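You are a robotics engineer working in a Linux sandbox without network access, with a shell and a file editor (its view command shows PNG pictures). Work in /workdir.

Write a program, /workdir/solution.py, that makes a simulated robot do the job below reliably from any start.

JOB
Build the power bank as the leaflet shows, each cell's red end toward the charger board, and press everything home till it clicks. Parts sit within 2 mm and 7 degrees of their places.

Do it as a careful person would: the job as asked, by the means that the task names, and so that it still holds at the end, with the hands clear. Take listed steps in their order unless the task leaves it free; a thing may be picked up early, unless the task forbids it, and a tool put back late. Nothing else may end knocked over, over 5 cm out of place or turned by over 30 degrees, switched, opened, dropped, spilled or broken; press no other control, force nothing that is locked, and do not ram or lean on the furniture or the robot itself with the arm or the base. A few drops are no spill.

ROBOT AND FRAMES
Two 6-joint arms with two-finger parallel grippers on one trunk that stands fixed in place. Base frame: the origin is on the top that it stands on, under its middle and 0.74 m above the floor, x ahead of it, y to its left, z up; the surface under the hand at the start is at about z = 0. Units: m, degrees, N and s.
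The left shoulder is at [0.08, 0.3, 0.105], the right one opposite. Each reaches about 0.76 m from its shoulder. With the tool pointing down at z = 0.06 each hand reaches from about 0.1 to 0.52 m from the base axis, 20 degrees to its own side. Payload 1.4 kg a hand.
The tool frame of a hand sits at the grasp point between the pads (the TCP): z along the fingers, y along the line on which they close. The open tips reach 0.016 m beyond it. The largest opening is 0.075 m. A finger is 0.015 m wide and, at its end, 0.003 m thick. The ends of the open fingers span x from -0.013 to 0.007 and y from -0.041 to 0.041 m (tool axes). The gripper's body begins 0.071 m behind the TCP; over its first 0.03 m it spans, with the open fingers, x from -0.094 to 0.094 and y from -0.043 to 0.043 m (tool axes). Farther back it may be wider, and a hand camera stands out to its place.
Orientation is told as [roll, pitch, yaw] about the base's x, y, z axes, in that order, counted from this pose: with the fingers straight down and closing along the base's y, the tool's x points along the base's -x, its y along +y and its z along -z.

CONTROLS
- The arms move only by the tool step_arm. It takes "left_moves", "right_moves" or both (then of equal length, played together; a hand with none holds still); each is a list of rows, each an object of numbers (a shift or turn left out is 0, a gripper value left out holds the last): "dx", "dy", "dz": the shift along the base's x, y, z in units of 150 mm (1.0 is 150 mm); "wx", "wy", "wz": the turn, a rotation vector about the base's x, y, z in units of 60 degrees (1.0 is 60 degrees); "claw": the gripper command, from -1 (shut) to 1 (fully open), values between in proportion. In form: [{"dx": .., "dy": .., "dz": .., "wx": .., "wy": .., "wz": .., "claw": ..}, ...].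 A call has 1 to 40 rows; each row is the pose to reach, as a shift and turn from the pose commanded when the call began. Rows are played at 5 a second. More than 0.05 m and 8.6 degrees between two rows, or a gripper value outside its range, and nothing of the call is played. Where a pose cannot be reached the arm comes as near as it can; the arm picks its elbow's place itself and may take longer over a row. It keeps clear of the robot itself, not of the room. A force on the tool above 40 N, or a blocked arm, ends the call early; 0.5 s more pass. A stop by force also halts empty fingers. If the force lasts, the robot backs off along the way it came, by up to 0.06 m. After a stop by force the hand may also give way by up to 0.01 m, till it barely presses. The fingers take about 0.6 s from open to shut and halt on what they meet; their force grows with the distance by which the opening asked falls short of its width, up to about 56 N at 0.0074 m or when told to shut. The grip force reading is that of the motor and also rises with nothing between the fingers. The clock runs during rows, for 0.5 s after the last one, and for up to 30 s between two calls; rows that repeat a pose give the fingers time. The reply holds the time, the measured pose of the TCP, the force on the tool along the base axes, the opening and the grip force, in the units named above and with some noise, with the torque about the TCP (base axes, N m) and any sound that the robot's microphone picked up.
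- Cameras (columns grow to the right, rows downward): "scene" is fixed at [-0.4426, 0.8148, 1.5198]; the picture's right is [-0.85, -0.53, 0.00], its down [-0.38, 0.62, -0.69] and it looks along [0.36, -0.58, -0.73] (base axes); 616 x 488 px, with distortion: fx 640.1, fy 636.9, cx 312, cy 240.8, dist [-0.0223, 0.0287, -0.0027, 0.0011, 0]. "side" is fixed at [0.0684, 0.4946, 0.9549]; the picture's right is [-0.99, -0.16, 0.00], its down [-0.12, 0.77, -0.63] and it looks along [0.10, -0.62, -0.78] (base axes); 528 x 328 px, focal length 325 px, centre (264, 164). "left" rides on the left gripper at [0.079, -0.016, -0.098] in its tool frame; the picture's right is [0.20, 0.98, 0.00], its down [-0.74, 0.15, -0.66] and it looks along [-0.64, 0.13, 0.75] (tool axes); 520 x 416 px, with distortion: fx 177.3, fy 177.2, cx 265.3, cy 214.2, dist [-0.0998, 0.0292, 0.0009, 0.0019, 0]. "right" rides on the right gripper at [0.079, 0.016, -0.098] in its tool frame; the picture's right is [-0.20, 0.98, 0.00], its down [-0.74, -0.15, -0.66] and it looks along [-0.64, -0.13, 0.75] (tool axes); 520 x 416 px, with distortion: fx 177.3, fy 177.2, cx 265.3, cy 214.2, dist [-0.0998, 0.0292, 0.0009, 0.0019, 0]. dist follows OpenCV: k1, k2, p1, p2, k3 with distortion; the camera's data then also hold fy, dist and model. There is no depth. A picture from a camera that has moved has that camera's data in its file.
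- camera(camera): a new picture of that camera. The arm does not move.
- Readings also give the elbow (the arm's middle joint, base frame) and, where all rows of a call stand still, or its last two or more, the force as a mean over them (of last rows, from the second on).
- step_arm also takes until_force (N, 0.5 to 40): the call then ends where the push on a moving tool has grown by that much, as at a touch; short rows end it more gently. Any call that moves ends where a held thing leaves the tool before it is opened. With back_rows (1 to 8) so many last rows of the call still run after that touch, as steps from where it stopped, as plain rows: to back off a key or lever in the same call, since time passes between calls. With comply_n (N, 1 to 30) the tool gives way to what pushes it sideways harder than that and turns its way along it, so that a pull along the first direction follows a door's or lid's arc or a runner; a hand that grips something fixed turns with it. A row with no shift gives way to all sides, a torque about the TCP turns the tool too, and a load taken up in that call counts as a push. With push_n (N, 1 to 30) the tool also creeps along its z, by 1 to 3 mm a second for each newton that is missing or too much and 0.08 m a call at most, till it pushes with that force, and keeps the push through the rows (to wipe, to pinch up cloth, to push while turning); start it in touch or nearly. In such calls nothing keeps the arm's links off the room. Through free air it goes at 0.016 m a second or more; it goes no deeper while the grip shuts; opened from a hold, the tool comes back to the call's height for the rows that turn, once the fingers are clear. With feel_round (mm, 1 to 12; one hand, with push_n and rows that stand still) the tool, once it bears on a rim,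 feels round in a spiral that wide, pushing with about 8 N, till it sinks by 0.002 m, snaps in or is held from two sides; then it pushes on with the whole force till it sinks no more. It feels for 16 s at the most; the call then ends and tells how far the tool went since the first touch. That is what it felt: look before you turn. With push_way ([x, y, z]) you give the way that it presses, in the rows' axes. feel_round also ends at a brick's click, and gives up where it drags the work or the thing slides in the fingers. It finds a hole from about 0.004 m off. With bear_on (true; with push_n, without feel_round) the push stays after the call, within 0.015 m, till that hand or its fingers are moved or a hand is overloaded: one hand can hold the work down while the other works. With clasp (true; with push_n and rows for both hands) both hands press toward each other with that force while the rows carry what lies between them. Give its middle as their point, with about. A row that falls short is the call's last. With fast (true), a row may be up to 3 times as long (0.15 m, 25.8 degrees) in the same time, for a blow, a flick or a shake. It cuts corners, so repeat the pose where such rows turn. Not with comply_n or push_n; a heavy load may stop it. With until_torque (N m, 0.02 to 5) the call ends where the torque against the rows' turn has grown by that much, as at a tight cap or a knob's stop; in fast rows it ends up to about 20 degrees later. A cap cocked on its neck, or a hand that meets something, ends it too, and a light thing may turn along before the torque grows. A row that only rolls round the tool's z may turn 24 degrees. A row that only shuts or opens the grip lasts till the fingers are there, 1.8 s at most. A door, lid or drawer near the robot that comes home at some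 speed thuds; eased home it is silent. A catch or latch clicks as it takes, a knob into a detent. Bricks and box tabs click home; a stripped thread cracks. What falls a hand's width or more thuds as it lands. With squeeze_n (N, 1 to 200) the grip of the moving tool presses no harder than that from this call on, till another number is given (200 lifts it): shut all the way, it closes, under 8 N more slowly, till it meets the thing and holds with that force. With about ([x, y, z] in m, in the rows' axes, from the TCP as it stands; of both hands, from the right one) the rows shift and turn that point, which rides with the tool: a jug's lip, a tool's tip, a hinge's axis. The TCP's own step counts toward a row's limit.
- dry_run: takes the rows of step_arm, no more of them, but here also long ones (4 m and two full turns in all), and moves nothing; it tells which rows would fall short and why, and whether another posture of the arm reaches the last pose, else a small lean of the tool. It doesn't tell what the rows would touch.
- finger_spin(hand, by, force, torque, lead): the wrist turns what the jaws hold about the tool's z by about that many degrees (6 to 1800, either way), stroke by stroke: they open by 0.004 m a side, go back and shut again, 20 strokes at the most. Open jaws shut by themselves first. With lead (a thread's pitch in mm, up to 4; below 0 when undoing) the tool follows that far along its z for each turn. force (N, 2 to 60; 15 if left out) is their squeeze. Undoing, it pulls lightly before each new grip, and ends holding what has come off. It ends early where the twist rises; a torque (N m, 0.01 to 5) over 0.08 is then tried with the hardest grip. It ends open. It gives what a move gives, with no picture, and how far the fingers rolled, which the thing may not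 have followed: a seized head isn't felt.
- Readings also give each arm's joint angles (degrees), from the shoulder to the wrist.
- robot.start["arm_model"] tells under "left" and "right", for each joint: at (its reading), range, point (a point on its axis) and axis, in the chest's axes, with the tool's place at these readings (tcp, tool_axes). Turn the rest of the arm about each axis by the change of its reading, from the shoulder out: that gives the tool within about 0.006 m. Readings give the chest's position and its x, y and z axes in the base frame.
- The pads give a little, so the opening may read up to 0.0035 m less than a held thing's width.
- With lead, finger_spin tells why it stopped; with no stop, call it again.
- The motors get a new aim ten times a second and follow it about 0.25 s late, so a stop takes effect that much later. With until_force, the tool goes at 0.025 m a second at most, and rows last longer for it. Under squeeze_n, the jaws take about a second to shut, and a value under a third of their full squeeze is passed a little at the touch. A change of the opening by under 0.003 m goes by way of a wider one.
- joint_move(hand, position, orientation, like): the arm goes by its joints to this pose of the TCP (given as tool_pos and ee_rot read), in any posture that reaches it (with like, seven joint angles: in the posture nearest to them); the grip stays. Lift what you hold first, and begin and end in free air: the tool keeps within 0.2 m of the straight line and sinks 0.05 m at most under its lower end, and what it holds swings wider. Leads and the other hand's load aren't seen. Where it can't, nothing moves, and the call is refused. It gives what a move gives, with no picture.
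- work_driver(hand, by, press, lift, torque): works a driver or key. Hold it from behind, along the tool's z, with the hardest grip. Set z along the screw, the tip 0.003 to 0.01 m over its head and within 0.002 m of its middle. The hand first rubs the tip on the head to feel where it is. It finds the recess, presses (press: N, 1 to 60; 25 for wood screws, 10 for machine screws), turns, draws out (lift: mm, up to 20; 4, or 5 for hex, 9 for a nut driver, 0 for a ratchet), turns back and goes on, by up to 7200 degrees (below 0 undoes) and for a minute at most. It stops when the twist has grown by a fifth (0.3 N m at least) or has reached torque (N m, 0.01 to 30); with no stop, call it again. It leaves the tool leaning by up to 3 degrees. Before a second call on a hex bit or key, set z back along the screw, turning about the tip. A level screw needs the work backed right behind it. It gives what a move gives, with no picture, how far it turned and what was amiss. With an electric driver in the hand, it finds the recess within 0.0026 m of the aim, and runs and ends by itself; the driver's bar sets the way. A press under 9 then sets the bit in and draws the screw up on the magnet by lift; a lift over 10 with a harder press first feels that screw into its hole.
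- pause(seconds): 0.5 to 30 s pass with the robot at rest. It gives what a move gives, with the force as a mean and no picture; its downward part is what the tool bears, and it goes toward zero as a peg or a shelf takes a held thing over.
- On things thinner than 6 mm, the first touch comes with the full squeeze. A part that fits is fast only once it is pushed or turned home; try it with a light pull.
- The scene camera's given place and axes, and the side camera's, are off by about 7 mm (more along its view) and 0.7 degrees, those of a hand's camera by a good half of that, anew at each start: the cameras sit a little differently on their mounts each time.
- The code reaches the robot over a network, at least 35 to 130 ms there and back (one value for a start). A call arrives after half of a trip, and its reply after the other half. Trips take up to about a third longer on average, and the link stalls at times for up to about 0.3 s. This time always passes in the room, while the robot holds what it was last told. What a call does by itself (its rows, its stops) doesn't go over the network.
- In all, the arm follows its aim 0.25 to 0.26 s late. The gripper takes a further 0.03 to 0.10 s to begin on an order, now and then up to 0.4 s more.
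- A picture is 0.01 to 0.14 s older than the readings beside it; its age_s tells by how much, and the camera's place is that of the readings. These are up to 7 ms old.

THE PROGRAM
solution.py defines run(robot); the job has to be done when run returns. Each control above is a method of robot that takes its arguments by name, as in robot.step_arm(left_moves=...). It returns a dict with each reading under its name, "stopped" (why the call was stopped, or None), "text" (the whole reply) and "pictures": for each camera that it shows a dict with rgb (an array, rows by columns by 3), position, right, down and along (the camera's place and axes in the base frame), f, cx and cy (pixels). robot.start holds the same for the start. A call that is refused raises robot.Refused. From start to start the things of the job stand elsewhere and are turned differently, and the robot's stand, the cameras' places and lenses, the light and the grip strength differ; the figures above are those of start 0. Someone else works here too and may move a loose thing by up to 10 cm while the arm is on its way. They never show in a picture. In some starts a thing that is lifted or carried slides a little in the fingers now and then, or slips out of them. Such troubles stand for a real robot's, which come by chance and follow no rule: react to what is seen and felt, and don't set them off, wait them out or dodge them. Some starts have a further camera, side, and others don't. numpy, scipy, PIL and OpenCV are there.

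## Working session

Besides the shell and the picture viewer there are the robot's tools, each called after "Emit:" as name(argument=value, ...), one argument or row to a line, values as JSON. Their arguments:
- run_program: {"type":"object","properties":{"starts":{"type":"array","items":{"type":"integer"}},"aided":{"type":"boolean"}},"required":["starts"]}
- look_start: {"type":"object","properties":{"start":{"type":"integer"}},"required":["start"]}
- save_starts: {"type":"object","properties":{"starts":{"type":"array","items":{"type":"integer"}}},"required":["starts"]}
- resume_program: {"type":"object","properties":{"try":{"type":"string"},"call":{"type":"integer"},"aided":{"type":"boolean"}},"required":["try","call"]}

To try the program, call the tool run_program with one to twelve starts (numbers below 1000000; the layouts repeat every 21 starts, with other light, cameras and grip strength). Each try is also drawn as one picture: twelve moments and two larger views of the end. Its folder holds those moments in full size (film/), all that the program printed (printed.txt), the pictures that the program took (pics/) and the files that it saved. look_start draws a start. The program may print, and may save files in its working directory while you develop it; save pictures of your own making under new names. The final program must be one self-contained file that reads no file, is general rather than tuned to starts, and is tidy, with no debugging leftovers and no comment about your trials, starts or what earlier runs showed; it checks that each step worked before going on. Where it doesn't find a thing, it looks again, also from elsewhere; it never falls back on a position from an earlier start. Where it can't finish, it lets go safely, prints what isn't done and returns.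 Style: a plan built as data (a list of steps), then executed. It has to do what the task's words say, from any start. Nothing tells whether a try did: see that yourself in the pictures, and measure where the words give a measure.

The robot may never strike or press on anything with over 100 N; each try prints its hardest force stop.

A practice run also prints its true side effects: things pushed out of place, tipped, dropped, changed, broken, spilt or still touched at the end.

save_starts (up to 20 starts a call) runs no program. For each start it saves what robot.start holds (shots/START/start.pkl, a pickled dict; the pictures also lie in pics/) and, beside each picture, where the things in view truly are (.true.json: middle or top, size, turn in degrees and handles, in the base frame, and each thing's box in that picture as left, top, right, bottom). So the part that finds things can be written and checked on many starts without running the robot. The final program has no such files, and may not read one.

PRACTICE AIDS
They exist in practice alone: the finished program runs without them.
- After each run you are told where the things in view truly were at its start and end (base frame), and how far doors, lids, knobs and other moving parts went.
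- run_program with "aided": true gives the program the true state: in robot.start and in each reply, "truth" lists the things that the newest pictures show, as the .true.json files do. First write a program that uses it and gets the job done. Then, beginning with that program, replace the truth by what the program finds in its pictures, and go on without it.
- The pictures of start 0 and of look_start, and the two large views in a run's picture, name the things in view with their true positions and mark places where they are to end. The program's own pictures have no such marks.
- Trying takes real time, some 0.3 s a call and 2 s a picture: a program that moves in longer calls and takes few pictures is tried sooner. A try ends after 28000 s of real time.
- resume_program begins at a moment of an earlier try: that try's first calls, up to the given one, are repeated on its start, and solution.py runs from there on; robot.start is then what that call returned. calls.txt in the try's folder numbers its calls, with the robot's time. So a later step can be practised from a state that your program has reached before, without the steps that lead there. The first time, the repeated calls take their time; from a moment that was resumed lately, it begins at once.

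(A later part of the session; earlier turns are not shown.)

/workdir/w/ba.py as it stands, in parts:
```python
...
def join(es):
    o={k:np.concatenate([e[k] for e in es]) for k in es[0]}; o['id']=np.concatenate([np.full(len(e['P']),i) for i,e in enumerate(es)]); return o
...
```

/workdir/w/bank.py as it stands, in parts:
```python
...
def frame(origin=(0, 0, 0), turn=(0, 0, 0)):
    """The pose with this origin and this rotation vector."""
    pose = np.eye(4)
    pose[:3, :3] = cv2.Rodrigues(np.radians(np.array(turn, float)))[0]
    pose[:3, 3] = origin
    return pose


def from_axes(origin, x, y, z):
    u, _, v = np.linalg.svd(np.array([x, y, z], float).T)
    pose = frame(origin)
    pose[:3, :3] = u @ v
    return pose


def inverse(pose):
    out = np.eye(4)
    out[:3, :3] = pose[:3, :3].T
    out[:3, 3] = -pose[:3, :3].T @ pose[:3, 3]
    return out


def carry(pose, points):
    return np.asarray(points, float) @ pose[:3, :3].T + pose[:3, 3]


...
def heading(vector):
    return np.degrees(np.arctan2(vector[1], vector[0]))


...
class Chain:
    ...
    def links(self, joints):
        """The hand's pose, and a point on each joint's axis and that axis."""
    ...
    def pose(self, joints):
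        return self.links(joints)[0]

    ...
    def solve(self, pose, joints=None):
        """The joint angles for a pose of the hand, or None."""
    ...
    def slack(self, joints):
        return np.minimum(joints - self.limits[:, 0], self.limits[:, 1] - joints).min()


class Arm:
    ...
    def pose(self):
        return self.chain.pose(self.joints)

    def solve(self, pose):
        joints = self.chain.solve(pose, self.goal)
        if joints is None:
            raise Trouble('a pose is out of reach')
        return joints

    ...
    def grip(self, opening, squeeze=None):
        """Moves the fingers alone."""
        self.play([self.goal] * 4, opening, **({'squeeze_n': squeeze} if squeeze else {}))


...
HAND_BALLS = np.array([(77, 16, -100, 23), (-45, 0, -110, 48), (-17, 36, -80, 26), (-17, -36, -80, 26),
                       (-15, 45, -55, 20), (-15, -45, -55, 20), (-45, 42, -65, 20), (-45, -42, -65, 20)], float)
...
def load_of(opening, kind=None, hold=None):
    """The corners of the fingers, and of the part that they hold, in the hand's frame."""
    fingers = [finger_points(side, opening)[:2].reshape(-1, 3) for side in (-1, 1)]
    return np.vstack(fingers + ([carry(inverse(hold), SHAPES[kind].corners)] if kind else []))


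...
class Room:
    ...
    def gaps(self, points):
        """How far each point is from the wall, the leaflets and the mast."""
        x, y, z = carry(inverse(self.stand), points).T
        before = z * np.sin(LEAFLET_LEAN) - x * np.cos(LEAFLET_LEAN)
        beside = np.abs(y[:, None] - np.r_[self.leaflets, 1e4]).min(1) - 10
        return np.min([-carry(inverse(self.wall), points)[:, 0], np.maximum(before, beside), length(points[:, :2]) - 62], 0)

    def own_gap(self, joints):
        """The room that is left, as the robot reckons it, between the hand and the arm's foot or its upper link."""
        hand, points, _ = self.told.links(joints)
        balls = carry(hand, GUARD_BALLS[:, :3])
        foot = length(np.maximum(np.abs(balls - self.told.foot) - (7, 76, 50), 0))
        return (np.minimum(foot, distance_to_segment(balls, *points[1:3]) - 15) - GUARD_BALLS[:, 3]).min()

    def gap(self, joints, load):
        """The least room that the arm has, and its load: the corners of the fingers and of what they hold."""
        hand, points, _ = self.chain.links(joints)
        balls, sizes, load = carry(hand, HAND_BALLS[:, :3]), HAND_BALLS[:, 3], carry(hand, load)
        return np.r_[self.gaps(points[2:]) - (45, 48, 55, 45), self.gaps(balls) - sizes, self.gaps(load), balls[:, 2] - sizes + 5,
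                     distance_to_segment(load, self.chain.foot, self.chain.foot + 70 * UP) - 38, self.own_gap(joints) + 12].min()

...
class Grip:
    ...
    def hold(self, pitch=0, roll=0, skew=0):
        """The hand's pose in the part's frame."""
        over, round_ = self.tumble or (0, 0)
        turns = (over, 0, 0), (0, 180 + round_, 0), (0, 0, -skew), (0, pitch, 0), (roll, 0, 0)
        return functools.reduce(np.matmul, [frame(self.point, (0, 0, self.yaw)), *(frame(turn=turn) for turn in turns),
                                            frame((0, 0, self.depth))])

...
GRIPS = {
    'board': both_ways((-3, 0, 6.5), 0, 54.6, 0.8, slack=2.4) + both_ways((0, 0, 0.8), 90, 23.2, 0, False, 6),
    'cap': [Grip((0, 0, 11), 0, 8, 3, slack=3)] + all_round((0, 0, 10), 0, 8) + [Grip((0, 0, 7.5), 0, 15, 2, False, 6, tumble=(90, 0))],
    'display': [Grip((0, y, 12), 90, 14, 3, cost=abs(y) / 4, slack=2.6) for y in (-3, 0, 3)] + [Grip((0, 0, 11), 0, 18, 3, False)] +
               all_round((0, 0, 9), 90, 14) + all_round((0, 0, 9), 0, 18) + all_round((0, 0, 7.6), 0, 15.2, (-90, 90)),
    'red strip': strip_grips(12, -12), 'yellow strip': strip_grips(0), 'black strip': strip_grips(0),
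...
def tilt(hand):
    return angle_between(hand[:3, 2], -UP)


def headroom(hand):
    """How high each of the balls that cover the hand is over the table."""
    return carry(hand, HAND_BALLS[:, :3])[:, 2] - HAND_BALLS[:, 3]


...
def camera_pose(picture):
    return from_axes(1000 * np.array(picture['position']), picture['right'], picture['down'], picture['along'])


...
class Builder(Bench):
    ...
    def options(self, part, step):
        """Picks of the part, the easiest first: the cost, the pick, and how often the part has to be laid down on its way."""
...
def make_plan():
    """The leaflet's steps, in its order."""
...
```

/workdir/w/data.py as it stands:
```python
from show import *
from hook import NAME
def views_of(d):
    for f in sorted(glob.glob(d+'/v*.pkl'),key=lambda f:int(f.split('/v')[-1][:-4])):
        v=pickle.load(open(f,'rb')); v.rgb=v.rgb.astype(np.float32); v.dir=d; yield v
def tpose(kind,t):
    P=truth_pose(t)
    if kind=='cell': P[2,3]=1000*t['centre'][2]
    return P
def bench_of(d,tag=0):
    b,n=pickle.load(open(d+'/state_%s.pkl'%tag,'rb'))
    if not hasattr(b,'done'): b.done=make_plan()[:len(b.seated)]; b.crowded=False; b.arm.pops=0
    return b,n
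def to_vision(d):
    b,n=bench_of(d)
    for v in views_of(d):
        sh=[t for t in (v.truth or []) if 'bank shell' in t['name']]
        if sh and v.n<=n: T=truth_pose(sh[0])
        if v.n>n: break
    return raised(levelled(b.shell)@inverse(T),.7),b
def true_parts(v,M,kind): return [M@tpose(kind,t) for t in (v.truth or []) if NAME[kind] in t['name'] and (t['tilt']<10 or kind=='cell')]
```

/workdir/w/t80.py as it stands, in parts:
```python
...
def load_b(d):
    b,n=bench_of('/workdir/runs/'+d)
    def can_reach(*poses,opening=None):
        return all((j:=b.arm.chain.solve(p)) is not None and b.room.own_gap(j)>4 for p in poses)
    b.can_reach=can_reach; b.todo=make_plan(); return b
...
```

View /workdir/runs/048_start126/film.png

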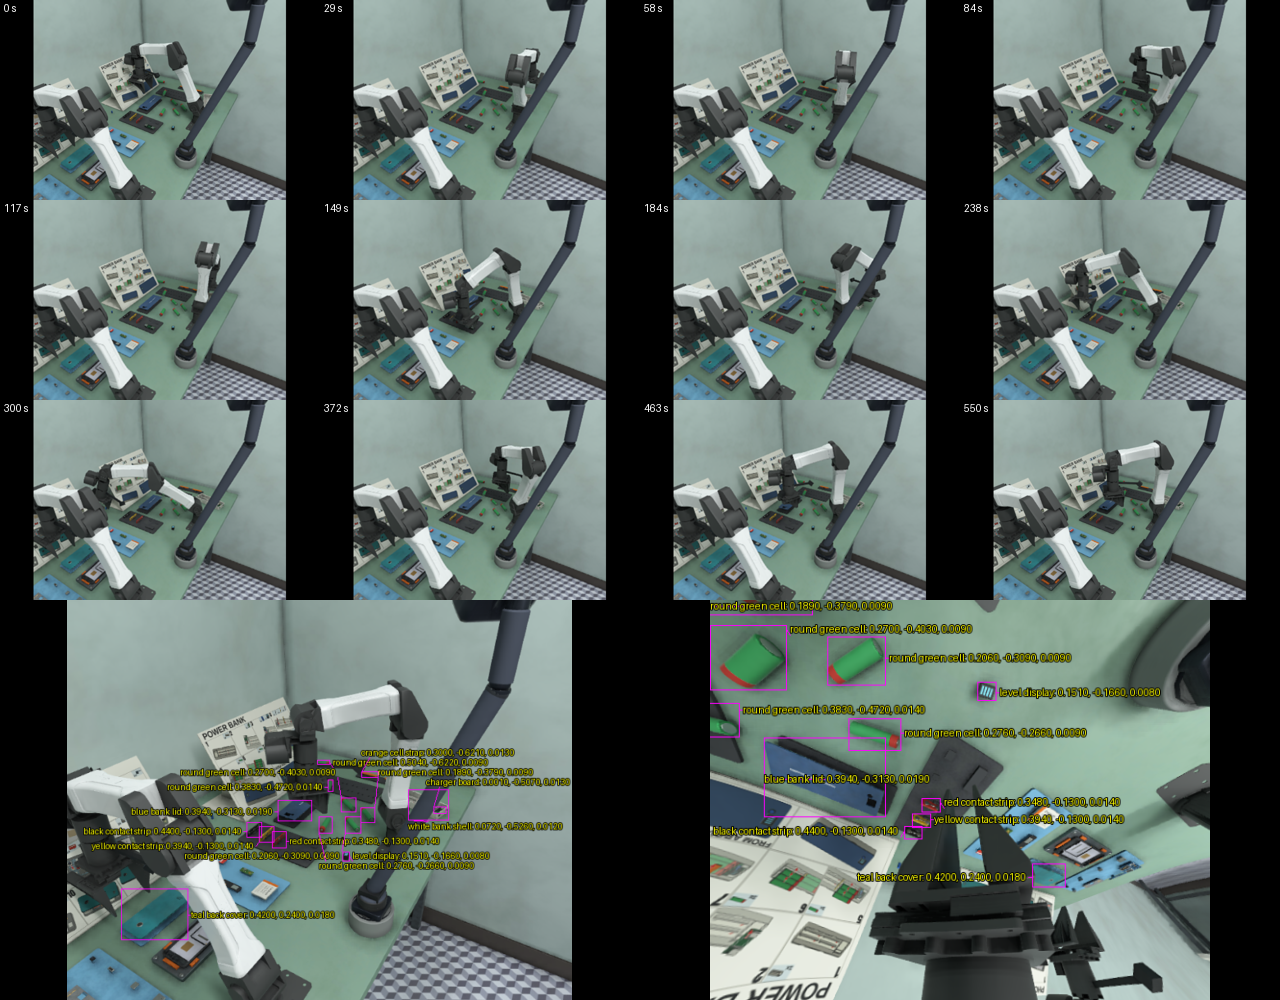

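```bash
cd /workdir/w; cat real.py | head -40; cat > t82.py <<'E'
from t80 import *
b=load_b('046_start84')
step=make_plan()[1]
def parts(joints,load):
    s=b.room; hand, points, _ = s.chain.links(joints)
    balls, sizes, load = carry(hand, HAND_BALLS[:, :3]), HAND_BALLS[:, 3], carry(hand, load)
    return np.r_[s.gaps(points[2:]) - (45, 48, 55, 45), s.gaps(balls) - sizes, s.gaps(load).min()].round()
for P in [frame((605,-124,0.7)),frame((570,-130,0.7))]:
    for pitch,roll in itertools.product((24,35,42,48),(0,10,20,30)):
        best=None
        for yaw,sg,sp in itertools.product(range(0,360,15),(1,-1),(1,-1)):
            hand=P@frame(turn=(0,0,yaw))@GRIPS['cap'][0].hold(sp*pitch,sg*roll)
            j=b.arm.chain.solve(hand)
            if j is None: continue
            load=load_of(16)
            r=(min(b.arm.chain.slack(j)-2.5,b.room.gap(j,load)-8),yaw,b.arm.chain.slack(j),b.room.gap(j,load),headroom(hand).min(),tilt(hand))
            if best is None or r>best: best,bj=r,j
        print('  ',pitch,roll,best and np.round(best,1),parts(bj,load))
E
python t82.py; grep -h "MISHAP" /workdir/runs/04[67]*/log.txt | sed 's/.*MISHAP//' | sort | uniq -c | sort -rn
```

```text
"""Offline benches rebuilt from stored views."""
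from data import *
import time
def real(d,cache={}):
    d='/workdir/runs/'+d; b,n=bench_of(d); V=[v for v in views_of(d) if v.n<=n]
    b.__dict__.pop('bare',None); b.votes=np.zeros((2,*TABLE.shape[:2])); b.room.told=b.arm.told; b.todo=make_plan(); b.loose=[]; b.fumbles=0
    for v in V: v.hand=b.arm.chain.pose(v.joints); v.mount=b.mount
    b.room.measure(V)
    for k,v in enumerate(V): b.notice(v,600*(k<4 or k>=len(V)-12))
    def can_reach(*poses,opening=None):
        for p in poses:
            j=b.arm.chain.solve(p)
            if j is None or b.room.own_gap(j)<BIAS[0]: return False
        return True
    b.can_reach=can_reach; b.find_shell=lambda:None; b.V=V
    return b
BIAS=[4]
def draw_map(b,extra=()):
    img=np.repeat(b.bare.T[::-1,:,None]*np.uint8(200),3,2); img=cv2.resize(img,None,fx=2.5,fy=2.5,interpolation=0)
    px=lambda p:np.c_[(p[:,0]+62)/2,(97-p[:,1])/2].astype(np.int32)
    for p in b.loose+[Part('shell',b.shell)]: cv2.polylines(img,[cv2.convexHull(px(carry(p.pose,SHAPES[p.kind].corners)))],True,(0,0,255),1)
    for p in extra: cv2.polylines(img,[cv2.convexHull(px(carry(p.pose,SHAPES[p.kind].corners)))],True,(0,160,0),2)
    for q in px(carry(b.room.stand,[(0,y,0) for y in b.room.leaflets])): cv2.circle(img,tuple(q.tolist()),2,(255,0,0),-1)
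    return img
if __name__=='__main__':
    ims=[]
    for d in sys.argv[1:]:
        b=real(d); t0=time.time(); out=[]; ex=[]
        if not b.is_handy(b.shell,2.6):
            c=b.choose_shell(None); P=b.resting_place(None,c[0],c[2].hold,c[2].grip) if c else None
            out.append('SHELL '+(str(offset(P,b.shell).round()[[0,1,5]])+str(c[2].reach[:3,3].round()) if c else 'STUCK')+'%.0fs'%(time.time()-t0))
            if c: ex=[Part('shell',P)]
        ims.append(draw_map(b,ex))
        if ex: b.shell=P
        for step in make_plan():
            mine=sorted([p for p in b.loose if p.kind==step.kind],key=lambda p:-p.worth)
            if not mine: out.append(step.kind+':-'); continue
            p=mine[0]; o=list(itertools.islice(((x[1],x[2],x[0]) for x in itertools.islice(b.options(p,step),100) if b.can_reach(p.pose@x[1].reach)),1)); V=b.vantages(p,[]); b.loose.remove(p)
            tl=lambda pk:round(angle_between(pk.reach[:3,2],-UP)); nv='' if len(V)>5 else '/V%d'%len(V)
            if o and not o[0][1]: out.append('%s%s%s%s'%(step.kind[:2],'/t%d'%tl(o[0][0]) if tl(o[0][0]) else '','/c%.0f'%o[0][2] if o[0][2]>6 else '',nv))
   24 0 [-34.2 150.   -6.6 -26.2  30.   24. ] [222.  30.  45.  30. -26.  20.  -8.  55. -15.  62.   3.  76.  13.]
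   24 10 [-26.2 165.  -19.1 -18.2  22.5  25.9] [222.  31.  48.  31.  -4.  18.  -9.  59. -18.  66.  -6.  73.  14.]
   24 20 [-28.   45.   46.7 -20.   28.4  30.9] [239.  23.   7.   5. -13.   4.  36. -19.  49. -20.  65.   1.   9.]
   24 30 [-19.4 255.   -2.8 -11.4  18.4  37.7] [228.  19.  34.  10. 116. -11.  20.  22.  16.  19.  -6.  -3.  11.]
   35 0 [-21.5 135.   11.9 -13.5  16.7  35. ] [218.  70.  89.  65. -13.  48.  16.  67.   4.  68.  28.  87.  13.]
   35 10 [ -9.4 150.    0.4  -1.4   9.9  36.2] [216.  69.  87.  61.   1.  43.  11.  69.  -1.  71.  18.  85.  13.]
   35 20 [-14.  165.  -11.5  -4.8   1.8  39.7] [211.  66.  85.  58.  19.  38.   9.  71.  -5.  72.   9.  81.  14.]
   35 30 [-20.  270.   17.2 -12.   18.8  44.8] [225.  29.  42.  17. 119.  -6.  35.  14.  33.   7.  12. -12.  10.]
   42 0 [-10.8 135.   12.3  -2.8   7.7  42. ] [211.  79. 100.  72.  -3.  52.  20.  71.   7.  70.  29.  89.  13.]
   42 10 [ -7.1 150.    0.7   0.9   1.5  43. ] [208.  73.  94.  66.   8.  46.  15.  72.   1.  72.  19.  86.  13.]
   42 20 [-13.9 165.  -11.4  -3.6  -5.8  45.7] [204.  66.  89.  60.  23.  40.  11.  72.  -4.  73.  10.  81.  14.]
   42 30 [-13.5 270.   17.2  -5.5   5.5  49.9] [224.  42.  61.  32. 122.   7.  44.  20.  40.  10.  23.  -5.  13.]
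   48 0 [ -3.3 135.   12.2   4.7  -0.3  48. ] [206.  85. 107.  77.   6.  56.  23.  74.   9.  72.  30.  90.  14.]
   48 10 [ -8.8 120.   23.6  -0.8  -5.8  48.8] [209.  95. 116.  85.   2.  63.  30.  74.  16.  70.  41.  91.  14.]
   48 20 [-15.2 285.   27.6  -7.2  -3.9  51. ] [226.  47.  66.  37. 118.  12.  52.  17.  49.   5.  34.  -7.  14.]
   48 30 [-10.  270.   16.8  -2.   -7.   54.6] [221.  58.  77.  45. 123.  17.  52.  25.  46.  13.  31.   0.  16.]
   24 0 [-35.1 165.  -22.8 -27.1  30.   24. ] [205.  78.  11.  10. -26.  -6. -27.  41. -26.  53. -12.  58.   6.]
   24 10 [-25.1 150.    0.2 -17.1  22.5  25.9] [214.  53.  68.  45. -17.  30.  -1.  58. -12.  62.   8.  77.   7.]
   24 20 [-20.7  90.   11.5 -12.7  13.5  30.9] [205.  77.  94.  70. -13.  54.  34.  44.  27.  40.  59.  71.  11.]
   24 30 [-10.9  90.   41.9  -2.9   3.3  37.7] [200.  64.  89.  65.  -3.  51.  29.  44.  23.  41.  55.  72.  10.]
   35 0 [-27.5 135.   13.7 -19.5  16.7  35. ] [200.  65.  84.  59. -19.  42.  10.  61.  -2.  62.  22.  81.   7.]
   35 10 [-15.4 150.    2.2  -7.4   9.9  36.2] [199.  63.  82.  55.  -5.  37.   5.  63.  -7.  65.  12.  79.   7.]
   35 20 [ -4.5 150.    5.7   3.5   1.8  39.7] [212.  96. 106.  74.   9.  51.  19.  70.   3.  68.  24.  84.   8.]
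   35 30 [ -9.  255.   -6.5   0.   18.8  44.8] [221.  47.  59.  28. 118.   2.  29.  26.  22.  18.   4.   0.  11.]
   42 0 [-16.8 135.   14.4  -8.8   7.7  42. ] [194.  74.  95.  66.  -9.  46.  14.  65.   1.  64.  23.  83.   7.]
   42 10 [ -4.1 135.    6.4   3.9   1.5  43. ] [207. 104. 116.  83.   4.  59.  26.  70.  11.  66.  34.  86.   8.]
   42 20 [ -8.8 150.   13.   -0.8  -5.8  45.7] [203. 101. 113.  79.  17.  54.  22.  73.   6.  69.  25.  84.   8.]
   42 30 [-17.1  90.   27.4  -9.1 -14.1  49.9] [200. 104. 124.  91.  -0.  68.  39.  63.  26.  56.  55.  84.  10.]
   48 0 [ -7.7 135.   14.6   0.3  -0.3  48. ] [190.  80. 103.  71.   0.  50.  17.  68.   3.  66.  24.  84.   8.]
   48 10 [ -8.8 135.   10.4  -0.8  -5.8  48.8] [205. 112. 124.  88.  13.  62.  30.  73.  13.  68.  36.  87.   8.]
   48 20 [-15.4 105.   32.   -7.4 -12.4  51. ] [196. 101. 121.  88.  -4.  64.  33.  68.  18.  62.  45.  86.   9.]
   48 30 [-13.7 270.   14.5  -5.7  -7.   54.6] [206.  53.  72.  39. 117.  11.  46.  19.  40.   7.  25.  -6.  10.]
      3  no display was found that can be reached
      3  no cap is to be seen within reach
      3  no board is to be seen within reach
      2  the cell has moved
      2  stopped in row 6 (right hand): the held thing left the tool; the commanded pose is now the measured one
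      1  the red strip does not go in
      1  the grip on the yellow strip failed
      1  the grip on the cell failed
      1  the cap cannot be turned to suit its seat
      1  the black strip has moved
      1  stopped in row 8 (right hand): the held thing left the tool; the commanded pose is now the measured one
      1  stopped in row 7 (right hand): the held thing left the tool; the commanded pose is now the measured one
      1  stopped in row 26 (right hand): the held thing left the tool; the commanded pose is now the measured one
      1  stopped in row 19 (right hand): the held thing left the tool; the commanded pose is now the measured one
      1  stopped in row 15 (right hand): the held thing left the tool; the commanded pose is now the measured one
```

```bash
cd /workdir/runs/048_start132; tail -12 printed.txt; head -5 calls.txt | cut -c1-300; wc -l calls.txt; ls pics | wc -l; cat /workdir/w/pc.py; grep -n "strap" /workdir/src/b_shapes.py
```

```text
left cell of the first row: in place
middle cell of the second row: in place
right cell of the second row: in place
left cell of the second row: stopped in row 13 (right hand): the held thing left the tool; the commanded pose is now the measured one
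left cell of the second row: in place
first strap: in place
second strap: the grip on the strap failed
second strap: no strap is to be seen within reach
second strap: the grip on the strap failed
second strap: no strap is to be seen within reach
second strap: no strap is to be seen within reach
Stopped: the second strap could not be put in. Not done: second strap, lid.
1 0.1 s dry_run
2 2.2 s step_arm
3 2.3 s camera
4 2.3 s dry_run
5 3.9 s step_arm
1017 calls.txt
468
"""pc.py RUN_START x,y,z half from to [max] : crops of the program's own pictures round a point"""
from show import *
import json
r,s=sys.argv[1].split('_'); d='/workdir/runs/%03d_start%s/pics/'%(int(r),s); p=np.array(list(map(float,sys.argv[2].split(',')))); half=int(sys.argv[3]); a,b=map(int,sys.argv[4:6])
ims=[];lab=[]
for f in sorted(glob.glob(d+'*_right.png'),key=lambda f:int(f.split('/')[-1].split('_')[0])):
    n=int(f.split('/')[-1].split('_')[0])
    if not a<=n<=b: continue
    j=json.load(open(f[:-3]+'json')); j['rgb']=cv2.imread(f)[...,::-1].astype(np.float32)
    v=View(j['rgb'],Lens(j),None,np.eye(4),camera_pose(j),75)
    q=carry(inverse(v.camera),p)
    if q[2]>30 and v.lens.holds(v.pixels(p)) and length(q)<(float(sys.argv[7]) if len(sys.argv)>7 else 330):
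        ims.append(crop(v,around_point(v,p,half),300)); lab.append('%d d%.0f'%(n,length(q)))
m=int(sys.argv[6]) if len(sys.argv)>6 else 12
print(lab); sheet(ims[:m],4,'/workdir/w/a.png',labels=lab[:m])
238:def strap_shape():
251:    'strap': strap_shape(), 'lid': lid_shape(),
```

```bash
cd /workdir/w; sed -n 236,246p ../src/b_shapes.py; sed -n 790,900p ../runs/048_start132/calls.txt | awk '{printf "%s:%s:%s ", $1,$2,substr($4,1,3)}'; echo; ls ../runs/048_start132/pics | grep png | tail -110 | tr '\n' ' '; python pc.py 48_132 281,-540,14 45 170 200 16 260
```

```text
def strap_shape():
    wedges = [Solid([(x, y + w * s, z) for x in (-7, 7) for s in (-1, 1) for w, z in ((1.5, 0), (4.7, 4.4))], 'orange')
              for y in (-11, 11)]
    return Shape([box((-7, 7), (-34, 34), (4.4, 6), 'orange')] + wedges)


def lid_shape():
    return Shape([slab(89, 34, (3, 5.4), 4.3, 'blue', step=3), box((-86.5, 86.5), (-31.5, 31.5), (1, 3))],
                 rectangle((-81.5, -65.7), (-6.8, 12.4), 5.4, 'gap'))
790:1200.2:ste 791:1200.2:cam 792:1201.6:ste 793:1203.3:ste 794:1203.4:cam 795:1206.9:ste 796:1208.9:ste 797:1210.0:ste 798:1211.2:ste 799:1211.9:ste 800:1213.7:ste 801:1214.0:dry 802:1217.3:ste 803:1217.3:cam 804:1217.6:dry 805:1219.2:ste 806:1219.2:cam 807:1219.9:dry 808:1220.0:dry 809:1220.1:dry 810:1220.2:dry 811:1223.1:ste 812:1226.5:ste 813:1226.5:cam 814:1229.1:ste 815:1231.7:ste 816:1233.2:ste 817:1234.5:ste 818:1238.3:ste 819:1238.6:dry 820:1240.3:ste 821:1240.3:cam 822:1241.3:dry 823:1244.1:ste 824:1244.2:cam 825:1245.1:dry 826:1247.1:ste 827:1247.1:cam 828:1248.6:dry 829:1250.8:ste 830:1250.8:cam 831:1254.5:dry 832:1257.5:ste 833:1257.5:cam 834:1257.7:dry 835:1260.2:ste 836:1260.3:cam 837:1260.4:dry 838:1262.6:ste 839:1262.7:cam 840:1262.9:dry 841:1264.9:ste 842:1265.0:cam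 843:1265.2:dry 844:1266.8:ste 845:1266.8:cam 846:1267.0:dry 847:1268.5:ste 848:1268.6:cam 849:1268.8:dry 850:1272.2:ste 851:1272.2:cam 852:1272.4:dry 853:1274.3:ste 854:1274.3:cam 855:1274.5:dry 856:1276.5:ste 857:1276.5:cam 858:1276.8:dry 859:1278.5:ste 860:1278.6:cam 861:1278.8:dry 862:1280.6:ste 863:1280.7:cam 864:1280.9:dry 865:1284.3:ste 866:1284.3:cam 867:1284.4:dry 868:1288.0:ste 869:1288.0:cam 870:1289.5:ste 871:1292.5:ste 872:1292.6:dry 873:1295.7:ste 874:1295.8:cam 875:1295.9:dry 876:1297.4:ste 877:1297.5:cam 878:1297.6:dry 879:1299.1:ste 880:1299.2:cam 881:1299.6:dry 882:1301.9:ste 883:1302.0:cam 884:1302.5:dry 885:1305.3:ste 886:1305.3:cam 887:1305.6:dry 888:1307.6:ste 889:1307.6:cam 890:1308.3:dry 891:1308.4:dry 892:1308.5:dry 893:1308.6:dry 894:1311.1:ste 895:1314.5:ste 896:1314.5:cam 897:1317.1:ste 898:1318.6:ste 899:1321.2:ste 900:1323.1:ste 
487_right.png 489_right.png 493_right.png 496_right.png 502_right.png 505_right.png 517_right.png 520_right.png 527_right.png 536_right.png 540_right.png 542_right.png 546_right.png 549_right.png 559_right.png 562_right.png 570_right.png 579_right.png 582_right.png 585_right.png 589_right.png 592_right.png 595_right.png 599_right.png 602_right.png 615_right.png 618_right.png 625_right.png 635_right.png 638_right.png 640_right.png 643_right.png 650_right.png 653_right.png 662_right.png 665_right.png 674_right.png 684_right.png 687_right.png 690_right.png 693_right.png 699_right.png 702_right.png 712_right.png 715_right.png 727_right.png 735_right.png 742_right.png 745_right.png 748_right.png 751_right.png 758_right.png 770_right.png 774_right.png 777_right.png 780_right.png 787_right.png 795_right.png 799_right.png 801_right.png 806_right.png 809_right.png 818_right.png 821_right.png 828_right.png 836_right.png 839_right.png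 843_right.png 846_right.png 848_right.png 850_right.png 853_right.png 862_right.png 865_right.png 872_right.png 880_right.png 883_right.png 886_right.png 890_right.png 893_right.png 896_right.png 899_right.png 902_right.png 905_right.png 908_right.png 911_right.png 914_right.png 917_right.png 920_right.png 923_right.png 926_right.png 929_right.png 934_right.png 937_right.png 940_right.png 943_right.png 946_right.png 949_right.png 957_right.png 967_right.png 970_right.png 973_right.png 976_right.png 979_right.png 982_right.png 985_right.png 988_right.png 991_right.png 994_right.png 997_right.png []Traceback (most recent call last):
  File "/workdir/w/pc.py", line 15, in <module>
    print(lab); sheet(ims[:m],4,'/workdir/w/a.png',labels=lab[:m])
                ~~~~~^^^^^^^^^^^^^^^^^^^^^^^^^^^^^^^^^^^^^^^^^^^^^
  File "/workdir/w/util.py", line 4, in sheet
    h=max(i.shape[0] for i in ims); w=max(i.shape[1] for i in ims)
ValueError: max() iterable argument is empty
```

```bash
cd /workdir/w; python pc.py 48_132 281,-540,14 40 780 900 16 300
```

```text
['818 d209', '821 d216', '828 d228', '862 d152', '865 d190', '872 d143', '880 d165', '883 d164', '886 d174', '890 d195']
```

View /workdir/w/a.png

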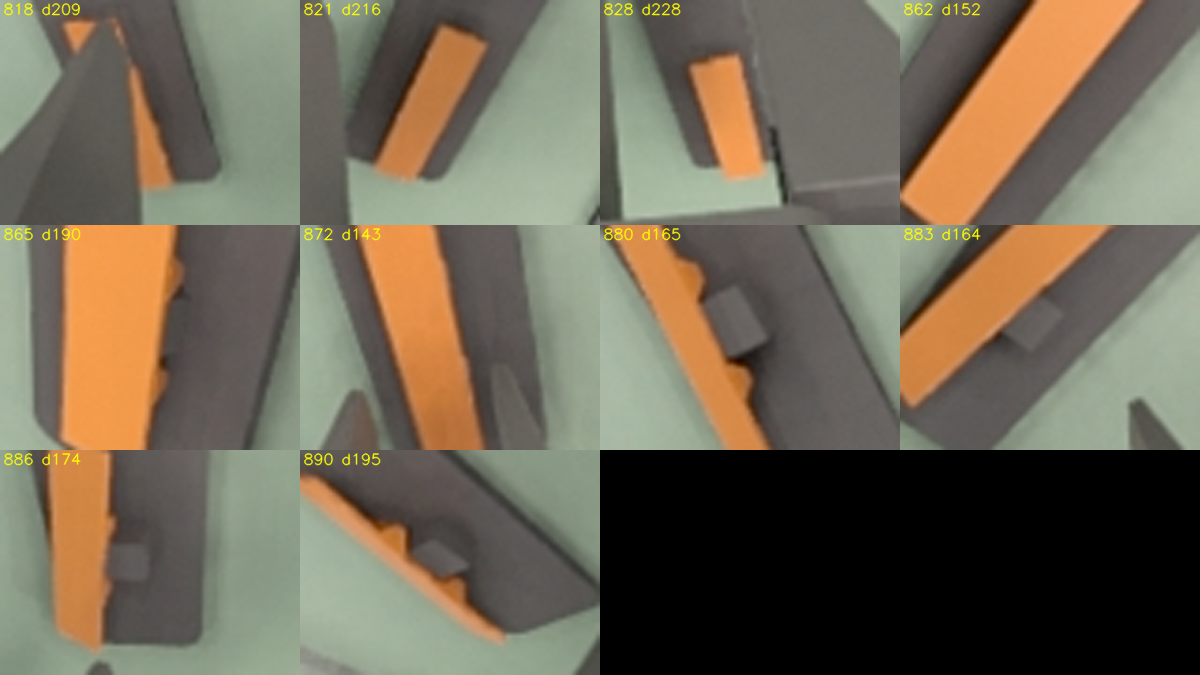

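```bash
cd /workdir/w; cat > t83.py <<'E'
from show import *
import json
d='/workdir/runs/048_start132/pics/'
j0=json.load(open(d+'000_right.json')); 
import pickle
M=from_axes(np.array([79,16,-98-16.]),[-0.20, 0.98, 0.00],[-0.74, -0.15, -0.66],[-0.64, -0.13, 0.75])
for f in sorted(glob.glob(d+'*_right.json'),key=lambda f:int(f.split('/')[-1].split('_')[0])):
    n=int(f.split('/')[-1].split('_')[0])
    if 800<n<975:
        j=json.load(open(f)); H=camera_pose(j)@inverse(M)
        print(n,H[:3,3].round(),'yaw %.0f pitch %.0f roll %.0f'%(heading(H[:3,0]),np.degrees(np.arcsin(H[2,0])),np.degrees(np.arcsin(H[2,1]))))
E
python t83.py; grep -h "choose .*strap" /workdir/runs/04[67]*/log.txt | sed 's/.*choose//' | cut -c1-200
```

```text
801 [ 169. -172.   41.] yaw 162 pitch 18 roll 1
806 [ 164. -171.   30.] yaw 162 pitch 18 roll 1
809 [ 166. -172.   39.] yaw 162 pitch 18 roll 1
818 [ 237. -477.   48.] yaw 176 pitch -1 roll 0
821 [ 204. -538.   48.] yaw -154 pitch -1 roll -0
828 [ 169. -525.   23.] yaw 170 pitch -1 roll 0
836 [ 223. -178.   41.] yaw -107 pitch -1 roll 1
839 [ 221. -177.   28.] yaw -108 pitch -1 roll 1
843 [ 222. -178.   29.] yaw -108 pitch -1 roll 1
846 [ 220. -178.   29.] yaw -108 pitch -1 roll 1
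848 [ 222. -177.   29.] yaw -108 pitch -1 roll 1
850 [ 222. -178.   22.] yaw -108 pitch -1 roll 1
853 [ 221. -177.   34.] yaw -107 pitch -1 roll 1
862 [ 337. -513.   51.] yaw -138 pitch -1 roll -0
865 [ 281. -402.   48.] yaw -140 pitch -0 roll 1
872 [ 291. -543.   25.] yaw 170 pitch -1 roll -10
880 [ 346. -513.   51.] yaw 161 pitch -1 roll 0
883 [ 302. -554.   48.] yaw -141 pitch -1 roll 0
886 [ 272. -504.   53.] yaw -170 pitch -21 roll 1
890 [ 315. -454.   54.] yaw 159 pitch -21 roll 1
893 [ 202. -156.  105.] yaw -136 pitch 1 roll 2
896 [ 249. -227.  106.] yaw -161 pitch 0 roll 1
899 [ 262. -313.  107.] yaw 174 pitch 0 roll 1
902 [ 240. -397.  107.] yaw 150 pitch 0 roll 1
905 [ 183. -465.  110.] yaw 124 pitch -1 roll 1
908 [ 100. -491.  111.] yaw 119 pitch -1 roll 0
911 [ 393. -525.  112.] yaw 145 pitch -16 roll 1
914 [ 439. -329.  106.] yaw 174 pitch -13 roll 1
917 [ 415. -132.  110.] yaw -156 pitch -15 roll 2
920 [277. -39. 108.] yaw -132 pitch -11 roll 2
923 [ 146. -112.  111.] yaw -116 pitch -1 roll 1
926 [ 170. -186.  111.] yaw 165 pitch 1 roll 1
929 [ 173. -405.  110.] yaw -166 pitch -1 roll 0
934 [ 189. -110.  109.] yaw -161 pitch 1 roll 1
937 [ 260. -179.  110.] yaw 174 pitch 1 roll 1
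940 [ 293. -275.  110.] yaw 150 pitch 0 roll 1
943 [ 344. -516.   52.] yaw 159 pitch -1 roll 0
946 [ 300. -551.   48.] yaw -141 pitch -0 roll 0
949 [ 272. -505.   53.] yaw -170 pitch -20 roll 1
957 [ 289. -556.   24.] yaw 163 pitch -1 roll -10
967 [ 337. -522.   59.] yaw 160 pitch -21 roll 1
970 [ 329. -537.   51.] yaw -142 pitch -1 roll -1
973 [ 191. -499.   51.] yaw -142 pitch -1 roll -0
 first strap  -> (strap@P(413.4,-650.9,10.7 h-92.3 t0.0) Fit(P(413.4,-650.9,10.7 h-92.3 t0.0) s1.00 v0.96) Pick(P(0.3,0.4,3.1 h-90.0 t15.6) y90 w14 o26 ())) 
 second strap  -> (strap@P(314.4,-647.0,10.6 h-92.1 t0.0) Fit(P(314.4,-647.0,10.6 h-92.1 t0.0) s1.00 v1.00) Pick(P(0.3,0.0,3.0 h-90.0 t10.0) y90 w14 o26 ())) 
 first strap  -> (strap@P(224.2,-516.0,10.7 h-90.9 t0.0) Fit(P(224.2,-516.0,10.7 h-90.9 t0.0) s0.91 v1.00) Pick(P(0.0,0.0,3.0 h-90.0 t0.0) y90 w14 o26 ())) 
 second strap  -> (strap@P(324.1,-517.9,10.7 h-90.9 t0.0) Fit(P(324.1,-517.9,10.7 h-90.9 t0.0) s1.00 v1.00) Pick(P(0.0,0.0,3.0 h-90.0 t0.0) y90 w14 o26 ())) 
 first strap  -> (strap@P(187.7,-626.3,10.6 h91.3 t0.0) Fit(P(187.7,-626.3,10.6 h91.3 t0.0) s1.00 v1.00) Pick(P(-0.0,-0.0,3.0 h90.0 t0.0) y90 w14 o26 ())) 
 second strap  -> (strap@P(288.5,-623.5,10.7 h91.3 t0.0) Fit(P(288.5,-623.5,10.7 h91.3 t0.0) s0.91 v1.00) Pick(P(-0.0,-0.0,3.0 h90.0 t0.0) y90 w14 o26 ())) 
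 first strap  -> (strap@P(314.9,-611.8,10.8 h-92.0 t0.0) Fit(P(314.9,-611.8,10.8 h-92.0 t0.0) s0.92 v1.00) Pick(P(0.0,0.0,3.0 h-90.0 t0.0) y90 w14 o26 ())) 
 second strap  -> (strap@P(414.8,-614.5,10.7 h-92.2 t0.0) Fit(P(414.8,-614.5,10.7 h-92.2 t0.0) s0.93 v1.00) Pick(P(0.3,0.0,3.0 h-90.0 t10.0) y90 w14 o26 ())) 
 first strap  -> (strap@P(270.9,-609.0,10.7 h-92.4 t0.0) Fit(P(270.9,-609.0,10.7 h-92.4 t0.0) s0.93 v1.00) Pick(P(0.0,0.0,3.0 h-90.0 t0.0) y90 w14 o26 ())) 
 second strap  -> (strap@P(370.6,-613.8,10.7 h-92.3 t0.0) Fit(P(370.6,-613.8,10.7 h-92.3 t0.0) s1.00 v1.00) Pick(P(0.0,0.4,3.0 h-90.0 t12.0) y90 w14 o26 ())) 
 first strap  -> (strap@P(177.1,-526.5,10.7 h-99.3 t0.0) Fit(P(177.1,-526.5,10.7 h-99.3 t0.0) s0.98 v1.00) Pick(P(0.0,0.0,3.0 h-90.0 t0.0) y90 w14 o26 ())) 
 second strap  -> (strap@P(275.8,-542.3,10.7 h-99.9 t0.0) Fit(P(275.8,-542.3,10.7 h-99.9 t0.0) s0.92 v1.00) Pick(P(0.3,0.0,3.0 h-90.0 t10.0) y90 w14 o26 ())) 
 first strap  -> (strap@P(415.5,-544.7,10.8 h99.0 t0.0) Fit(P(415.5,-544.7,10.8 h99.0 t0.0) s0.98 v1.00) Pick(P(-0.0,-0.0,3.0 h90.0 t0.0) y90 w14 o26 ())) 
 second strap  -> (strap@P(316.7,-559.8,10.7 h99.4 t0.0) Fit(P(316.7,-559.8,10.7 h99.4 t0.0) s1.00 v1.00) Pick(P(-0.3,-0.0,3.0 h90.0 t10.0) y90 w14 o26 ())) 
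 first strap  -> (strap@P(209.0,-626.9,10.8 h-102.5 t0.0) Fit(P(209.0,-626.9,10.8 h-102.5 t0.0) s0.88 v1.00) Pick(P(0.0,0.0,3.0 h-90.0 t0.0) y90 w14 o26 ())) 
 second strap  -> (strap@P(307.2,-647.6,10.8 h-102.2 t0.0) Fit(P(307.2,-647.6,10.8 h-102.2 t0.0) s0.99 v1.00) Pick(P(0.3,0.0,3.0 h-90.0 t10.0) y90 w14 o26 ())) 
 first strap  -> (strap@P(308.9,-522.0,10.8 h91.7 t0.0) Fit(P(308.9,-522.0,10.8 h91.7 t0.0) s1.00 v1.00) Pick(P(-0.0,-0.0,3.0 h90.0 t0.0) y90 w14 o26 ())) 
 second strap  -> (strap@P(208.6,-524.0,10.7 h91.6 t0.0) Fit(P(208.6,-524.0,10.7 h91.6 t0.0) s0.92 v1.00) Pick(P(-0.0,-0.0,3.0 h90.0 t0.0) y90 w14 o26 ())) 
 first strap  -> (strap@P(257.4,-606.3,10.8 h90.5 t0.0) Fit(P(257.4,-606.3,10.8 h90.5 t0.0) s1.00 v1.00) Pick(P(-0.0,-0.0,3.0 h90.0 t0.0) y90 w14 o26 ())) 
 second strap  -> (strap@P(357.4,-603.7,10.6 h-89.8 t0.0) Fit(P(357.4,-603.7,10.6 h-89.8 t0.0) s0.88 v1.00) Pick(P(0.0,0.0,3.0 h-90.0 t0.0) y90 w14 o26 ())) 
 first strap  -> (strap@P(359.2,-579.8,10.8 h-109.5 t0.0) Fit(P(359.2,-579.8,10.8 h-109.5 t0.0) s0.90 v1.00) Pick(P(0.3,0.8,3.2 h-90.0 t25.9) y90 w14 o26 ())) 
 second strap  -> (strap@P(264.5,-546.5,10.7 h-109.5 t0.0) Fit(P(264.5,-546.5,10.7 h-109.5 t0.0) s0.90 v1.00) Pick(P(0.3,0.0,3.0 h-90.0 t10.0) y90 w14 o26 ())) 
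 first strap  -> (strap@P(274.3,-617.2,10.7 h-93.1 t0.0) Fit(P(274.3,-617.2,10.7 h-93.1 t0.0) s0.97 v1.00) Pick(P(0.0,-11.0,3.0 h-90.0 t0.0) y90 w14 o26 ())) 
 second strap  -> (strap@P(374.2,-622.2,10.6 h-93.1 t0.0) Fit(P(374.2,-622.2,10.6 h-93.1 t0.0) s1.00 v1.00) Pick(P(0.3,-11.0,3.0 h-90.0 t10.0) y90 w14 o26 ())) 
 first strap  -> (strap@P(317.2,-560.7,10.8 h99.1 t0.0) Fit(P(317.2,-560.7,10.8 h99.1 t0.0) s0.92 v1.00) Pick(P(-0.3,-11.0,3.0 h90.0 t10.0) y90 w14 o26 ())) 
 second strap  -> (strap@P(415.9,-544.2,10.8 h99.2 t0.0) Fit(P(415.9,-544.2,10.8 h99.2 t0.0) s1.00 v1.00) Pick(P(0.0,11.0,3.0 h90.0 t0.0) y90 w14 o26 ())) 
 first strap  -> (strap@P(301.2,-609.6,10.7 h93.7 t0.0) Fit(P(301.2,-609.6,10.7 h93.7 t0.0) s0.90 v1.00) Pick(P(-0.0,-11.0,3.0 h90.0 t0.0) y90 w14 o26 ())) 
 second strap  -> (strap@P(399.3,-604.3,10.8 h93.6 t0.0) Fit(P(399.3,-604.3,10.8 h93.6 t0.0) s0.98 v1.00) Pick(P(0.0,11.0,3.0 h90.0 t0.0) y90 w14 o26 ())) 
 first strap  -> (strap@P(263.6,-679.1,10.7 h113.2 t0.0) Fit(P(263.6,-679.1,10.7 h113.2 t0.0) s1.00 v1.00) Pick(P(-0.3,-11.0,3.0 h90.0 t10.0) y90 w14 o26 ())) 
 second strap  -> (strap@P(355.9,-639.9,10.7 h113.2 t0.0) Fit(P(355.9,-639.9,10.7 h113.2 t0.0) s0.92 v1.00) Pick(P(-0.0,-11.0,3.0 h90.0 t0.0) y90 w14 o26 ())) 
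 first strap  -> (strap@P(305.6,-566.7,10.8 h92.4 t0.0) Fit(P(305.6,-566.7,10.8 h92.4 t0.0) s1.00 v1.00) Pick(P(-0.0,-11.0,3.0 h90.0 t0.0) y90 w14 o26 ())) 
 second strap  -> (strap@P(205.5,-571.2,10.7 h92.2 t0.0) Fit(P(205.5,-571.2,10.7 h92.2 t0.0) s1.00 v1.00) Pick(P(-0.0,-11.0,3.0 h90.0 t0.0) y90 w14 o26 ())) 
 first strap  -> (strap@P(297.5,-640.1,10.8 h104.6 t0.0) Fit(P(297.5,-640.1,10.8 h104.6 t0.0) s1.00 v1.00) Pick(P(-0.0,-11.0,3.0 h90.0 t0.0) y90 w14 o26 ())) 
 second strap  -> (strap@P(199.8,-665.5,10.7 h104.2 t0.0) Fit(P(199.8,-665.5,10.7 h104.2 t0.0) s1.00 v1.00) Pick(P(-0.3,-11.0,3.0 h90.0 t10.0) y90 w14 o26 ())) 
 first strap  -> (strap@P(265.1,-545.7,10.6 h-109.4 t0.0) Fit(P(265.1,-545.7,10.6 h-109.4 t0.0) s0.90 v1.00) Pick(P(0.3,-11.0,3.0 h-90.0 t10.0) y90 w14 o26 ())) 
 second strap  -> (strap@P(358.7,-580.0,10.8 h-109.5 t0.0) Fit(P(358.7,-580.0,10.8 h-109.5 t0.0) s0.97 v1.00) Pick(P(0.3,-10.2,3.2 h-90.0 t25.9) y90 w14 o26 ())) 
 first strap  -> (strap@P(239.8,-681.6,10.8 h104.9 t0.0) Fit(P(239.8,-681.6,10.8 h104.9 t0.0) s1.00 v1.00) Pick(P(-0.3,-11.0,3.0 h90.0 t10.0) y90 w14 o26 ())) 
 second strap  -> (strap@P(336.1,-654.3,10.8 h105.0 t0.0) Fit(P(336.1,-654.3,10.8 h105.0 t0.0) s0.93 v1.00) Pick(P(-0.3,-11.0,3.0 h90.0 t10.0) y90 w14 o26 ())) 
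 first strap  -> (strap@P(360.3,-676.2,10.8 h-111.6 t0.0) Fit(P(360.3,-676.2,10.8 h-111.6 t0.0) s1.00 v1.00) Pick(P(0.3,-10.6,3.1 h-90.0 t15.6) y90 w14 o26 ())) 
 second strap  -> (strap@P(268.0,-638.2,10.8 h-111.5 t0.0) Fit(P(268.0,-638.2,10.8 h-111.5 t0.0) s1.00 v1.00) Pick(P(0.3,-11.0,3.0 h-90.0 t10.0) y90 w14 o26 ())) 
 first strap  -> (strap@P(327.9,-567.3,10.8 h-90.5 t0.0) Fit(P(327.9,-567.3,10.8 h-90.5 t0.0) s0.92 v1.00) Pick(P(0.0,11.0,3.0 h-90.0 t0.0) y90 w14 o26 ())) 
 second strap  -> (strap@P(227.9,-567.3,10.8 h-90.5 t0.0) Fit(P(227.9,-567.3,10.8 h-90.5 t0.0) s1.00 v1.00) Pick(P(0.0,11.0,3.0 h-90.0 t0.0) y90 w14 o26 ())) 
```

```bash
cd /workdir/w; cat > t84.py <<'E'
from t80 import *
step=make_plan()[12]
for d in sys.argv[1:]:
    b=load_b(d); b.done=make_plan()[:12]
    st=pickle.load(open('/workdir/runs/%s/state_11.pkl'%d,'rb'))[0]; b.shell=st.shell
    for part in sorted([p for p in b.loose if p.kind=='strap'],key=lambda p:-p.worth)[:2]:
        o=list(itertools.islice(b.options(part,step),12)); out=[]; seen=set()
        for c,p,s in o:
            H=p.reach; roll=round(np.degrees(np.arcsin(H[2,1]))); pitch=round(np.degrees(np.arcsin(H[2,0])))
            j=b.arm.chain.solve(part.pose@H); key=(p.grip.width,abs(roll))
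            if key not in seen: out.append('w%d r%d p%d c%.1f(sl%.0f gap%.0f own%.0f)%s'%(p.grip.width,roll,pitch,c,b.arm.chain.slack(j),b.room.gap(j,load_of(26)),b.room.own_gap(j),'S'*s))
            seen.add(key)
        print(d[-3:],part.pose[:2,3].round(),' '.join(out))
E
python t84.py 046_start90 046_start84 046_start92 047_start107 047_start109 047_start112 047_start114 047_start119 047_start120 047_start123 047_start121
```

```text
t90 [ 179. -527.] w14 r0 p0 c3.3(sl35 gap26 own105) w14 r-10 p0 c4.7(sl43 gap44 own94)
t90 [ 276. -543.] w14 r0 p0 c4.5(sl31 gap17 own136) w14 r-10 p0 c4.5(sl38 gap45 own138)
t84 [ 190. -627.] w14 r0 p0 c3.1(sl31 gap34 own190) w14 r-10 p0 c5.3(sl44 gap44 own194)
t84 [ 289. -625.] w14 r0 p0 c2.7(sl24 gap40 own182) w14 r-10 p0 c5.1(sl37 gap43 own194)
t92 [ 210. -627.] w14 r0 p0 c3.3(sl29 gap25 own174) w14 r-10 p0 c4.8(sl39 gap45 own175)
t92 [ 307. -647.] w14 r-10 p0 c4.8(sl30 gap41 own175) w14 r0 p0 c7.4(sl19 gap9 own159) w14 r-9 p-24 c8.2(sl58 gap46 own208) w68 r0 p-24 c11.8(sl45 gap51 own200)Traceback (most recent call last):
  File "/workdir/w/t84.py", line 5, in <module>
    st=pickle.load(open('/workdir/runs/%s/state_11.pkl'%d,'rb'))[0]; b.shell=st.shell
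                   ~~~~^^^^^^^^^^^^^^^^^^^^^^^^^^^^^^^^^^^^^^^^
FileNotFoundError: [Errno 2] No such file or directory: '/workdir/runs/047_start107/state_11.pkl'
```

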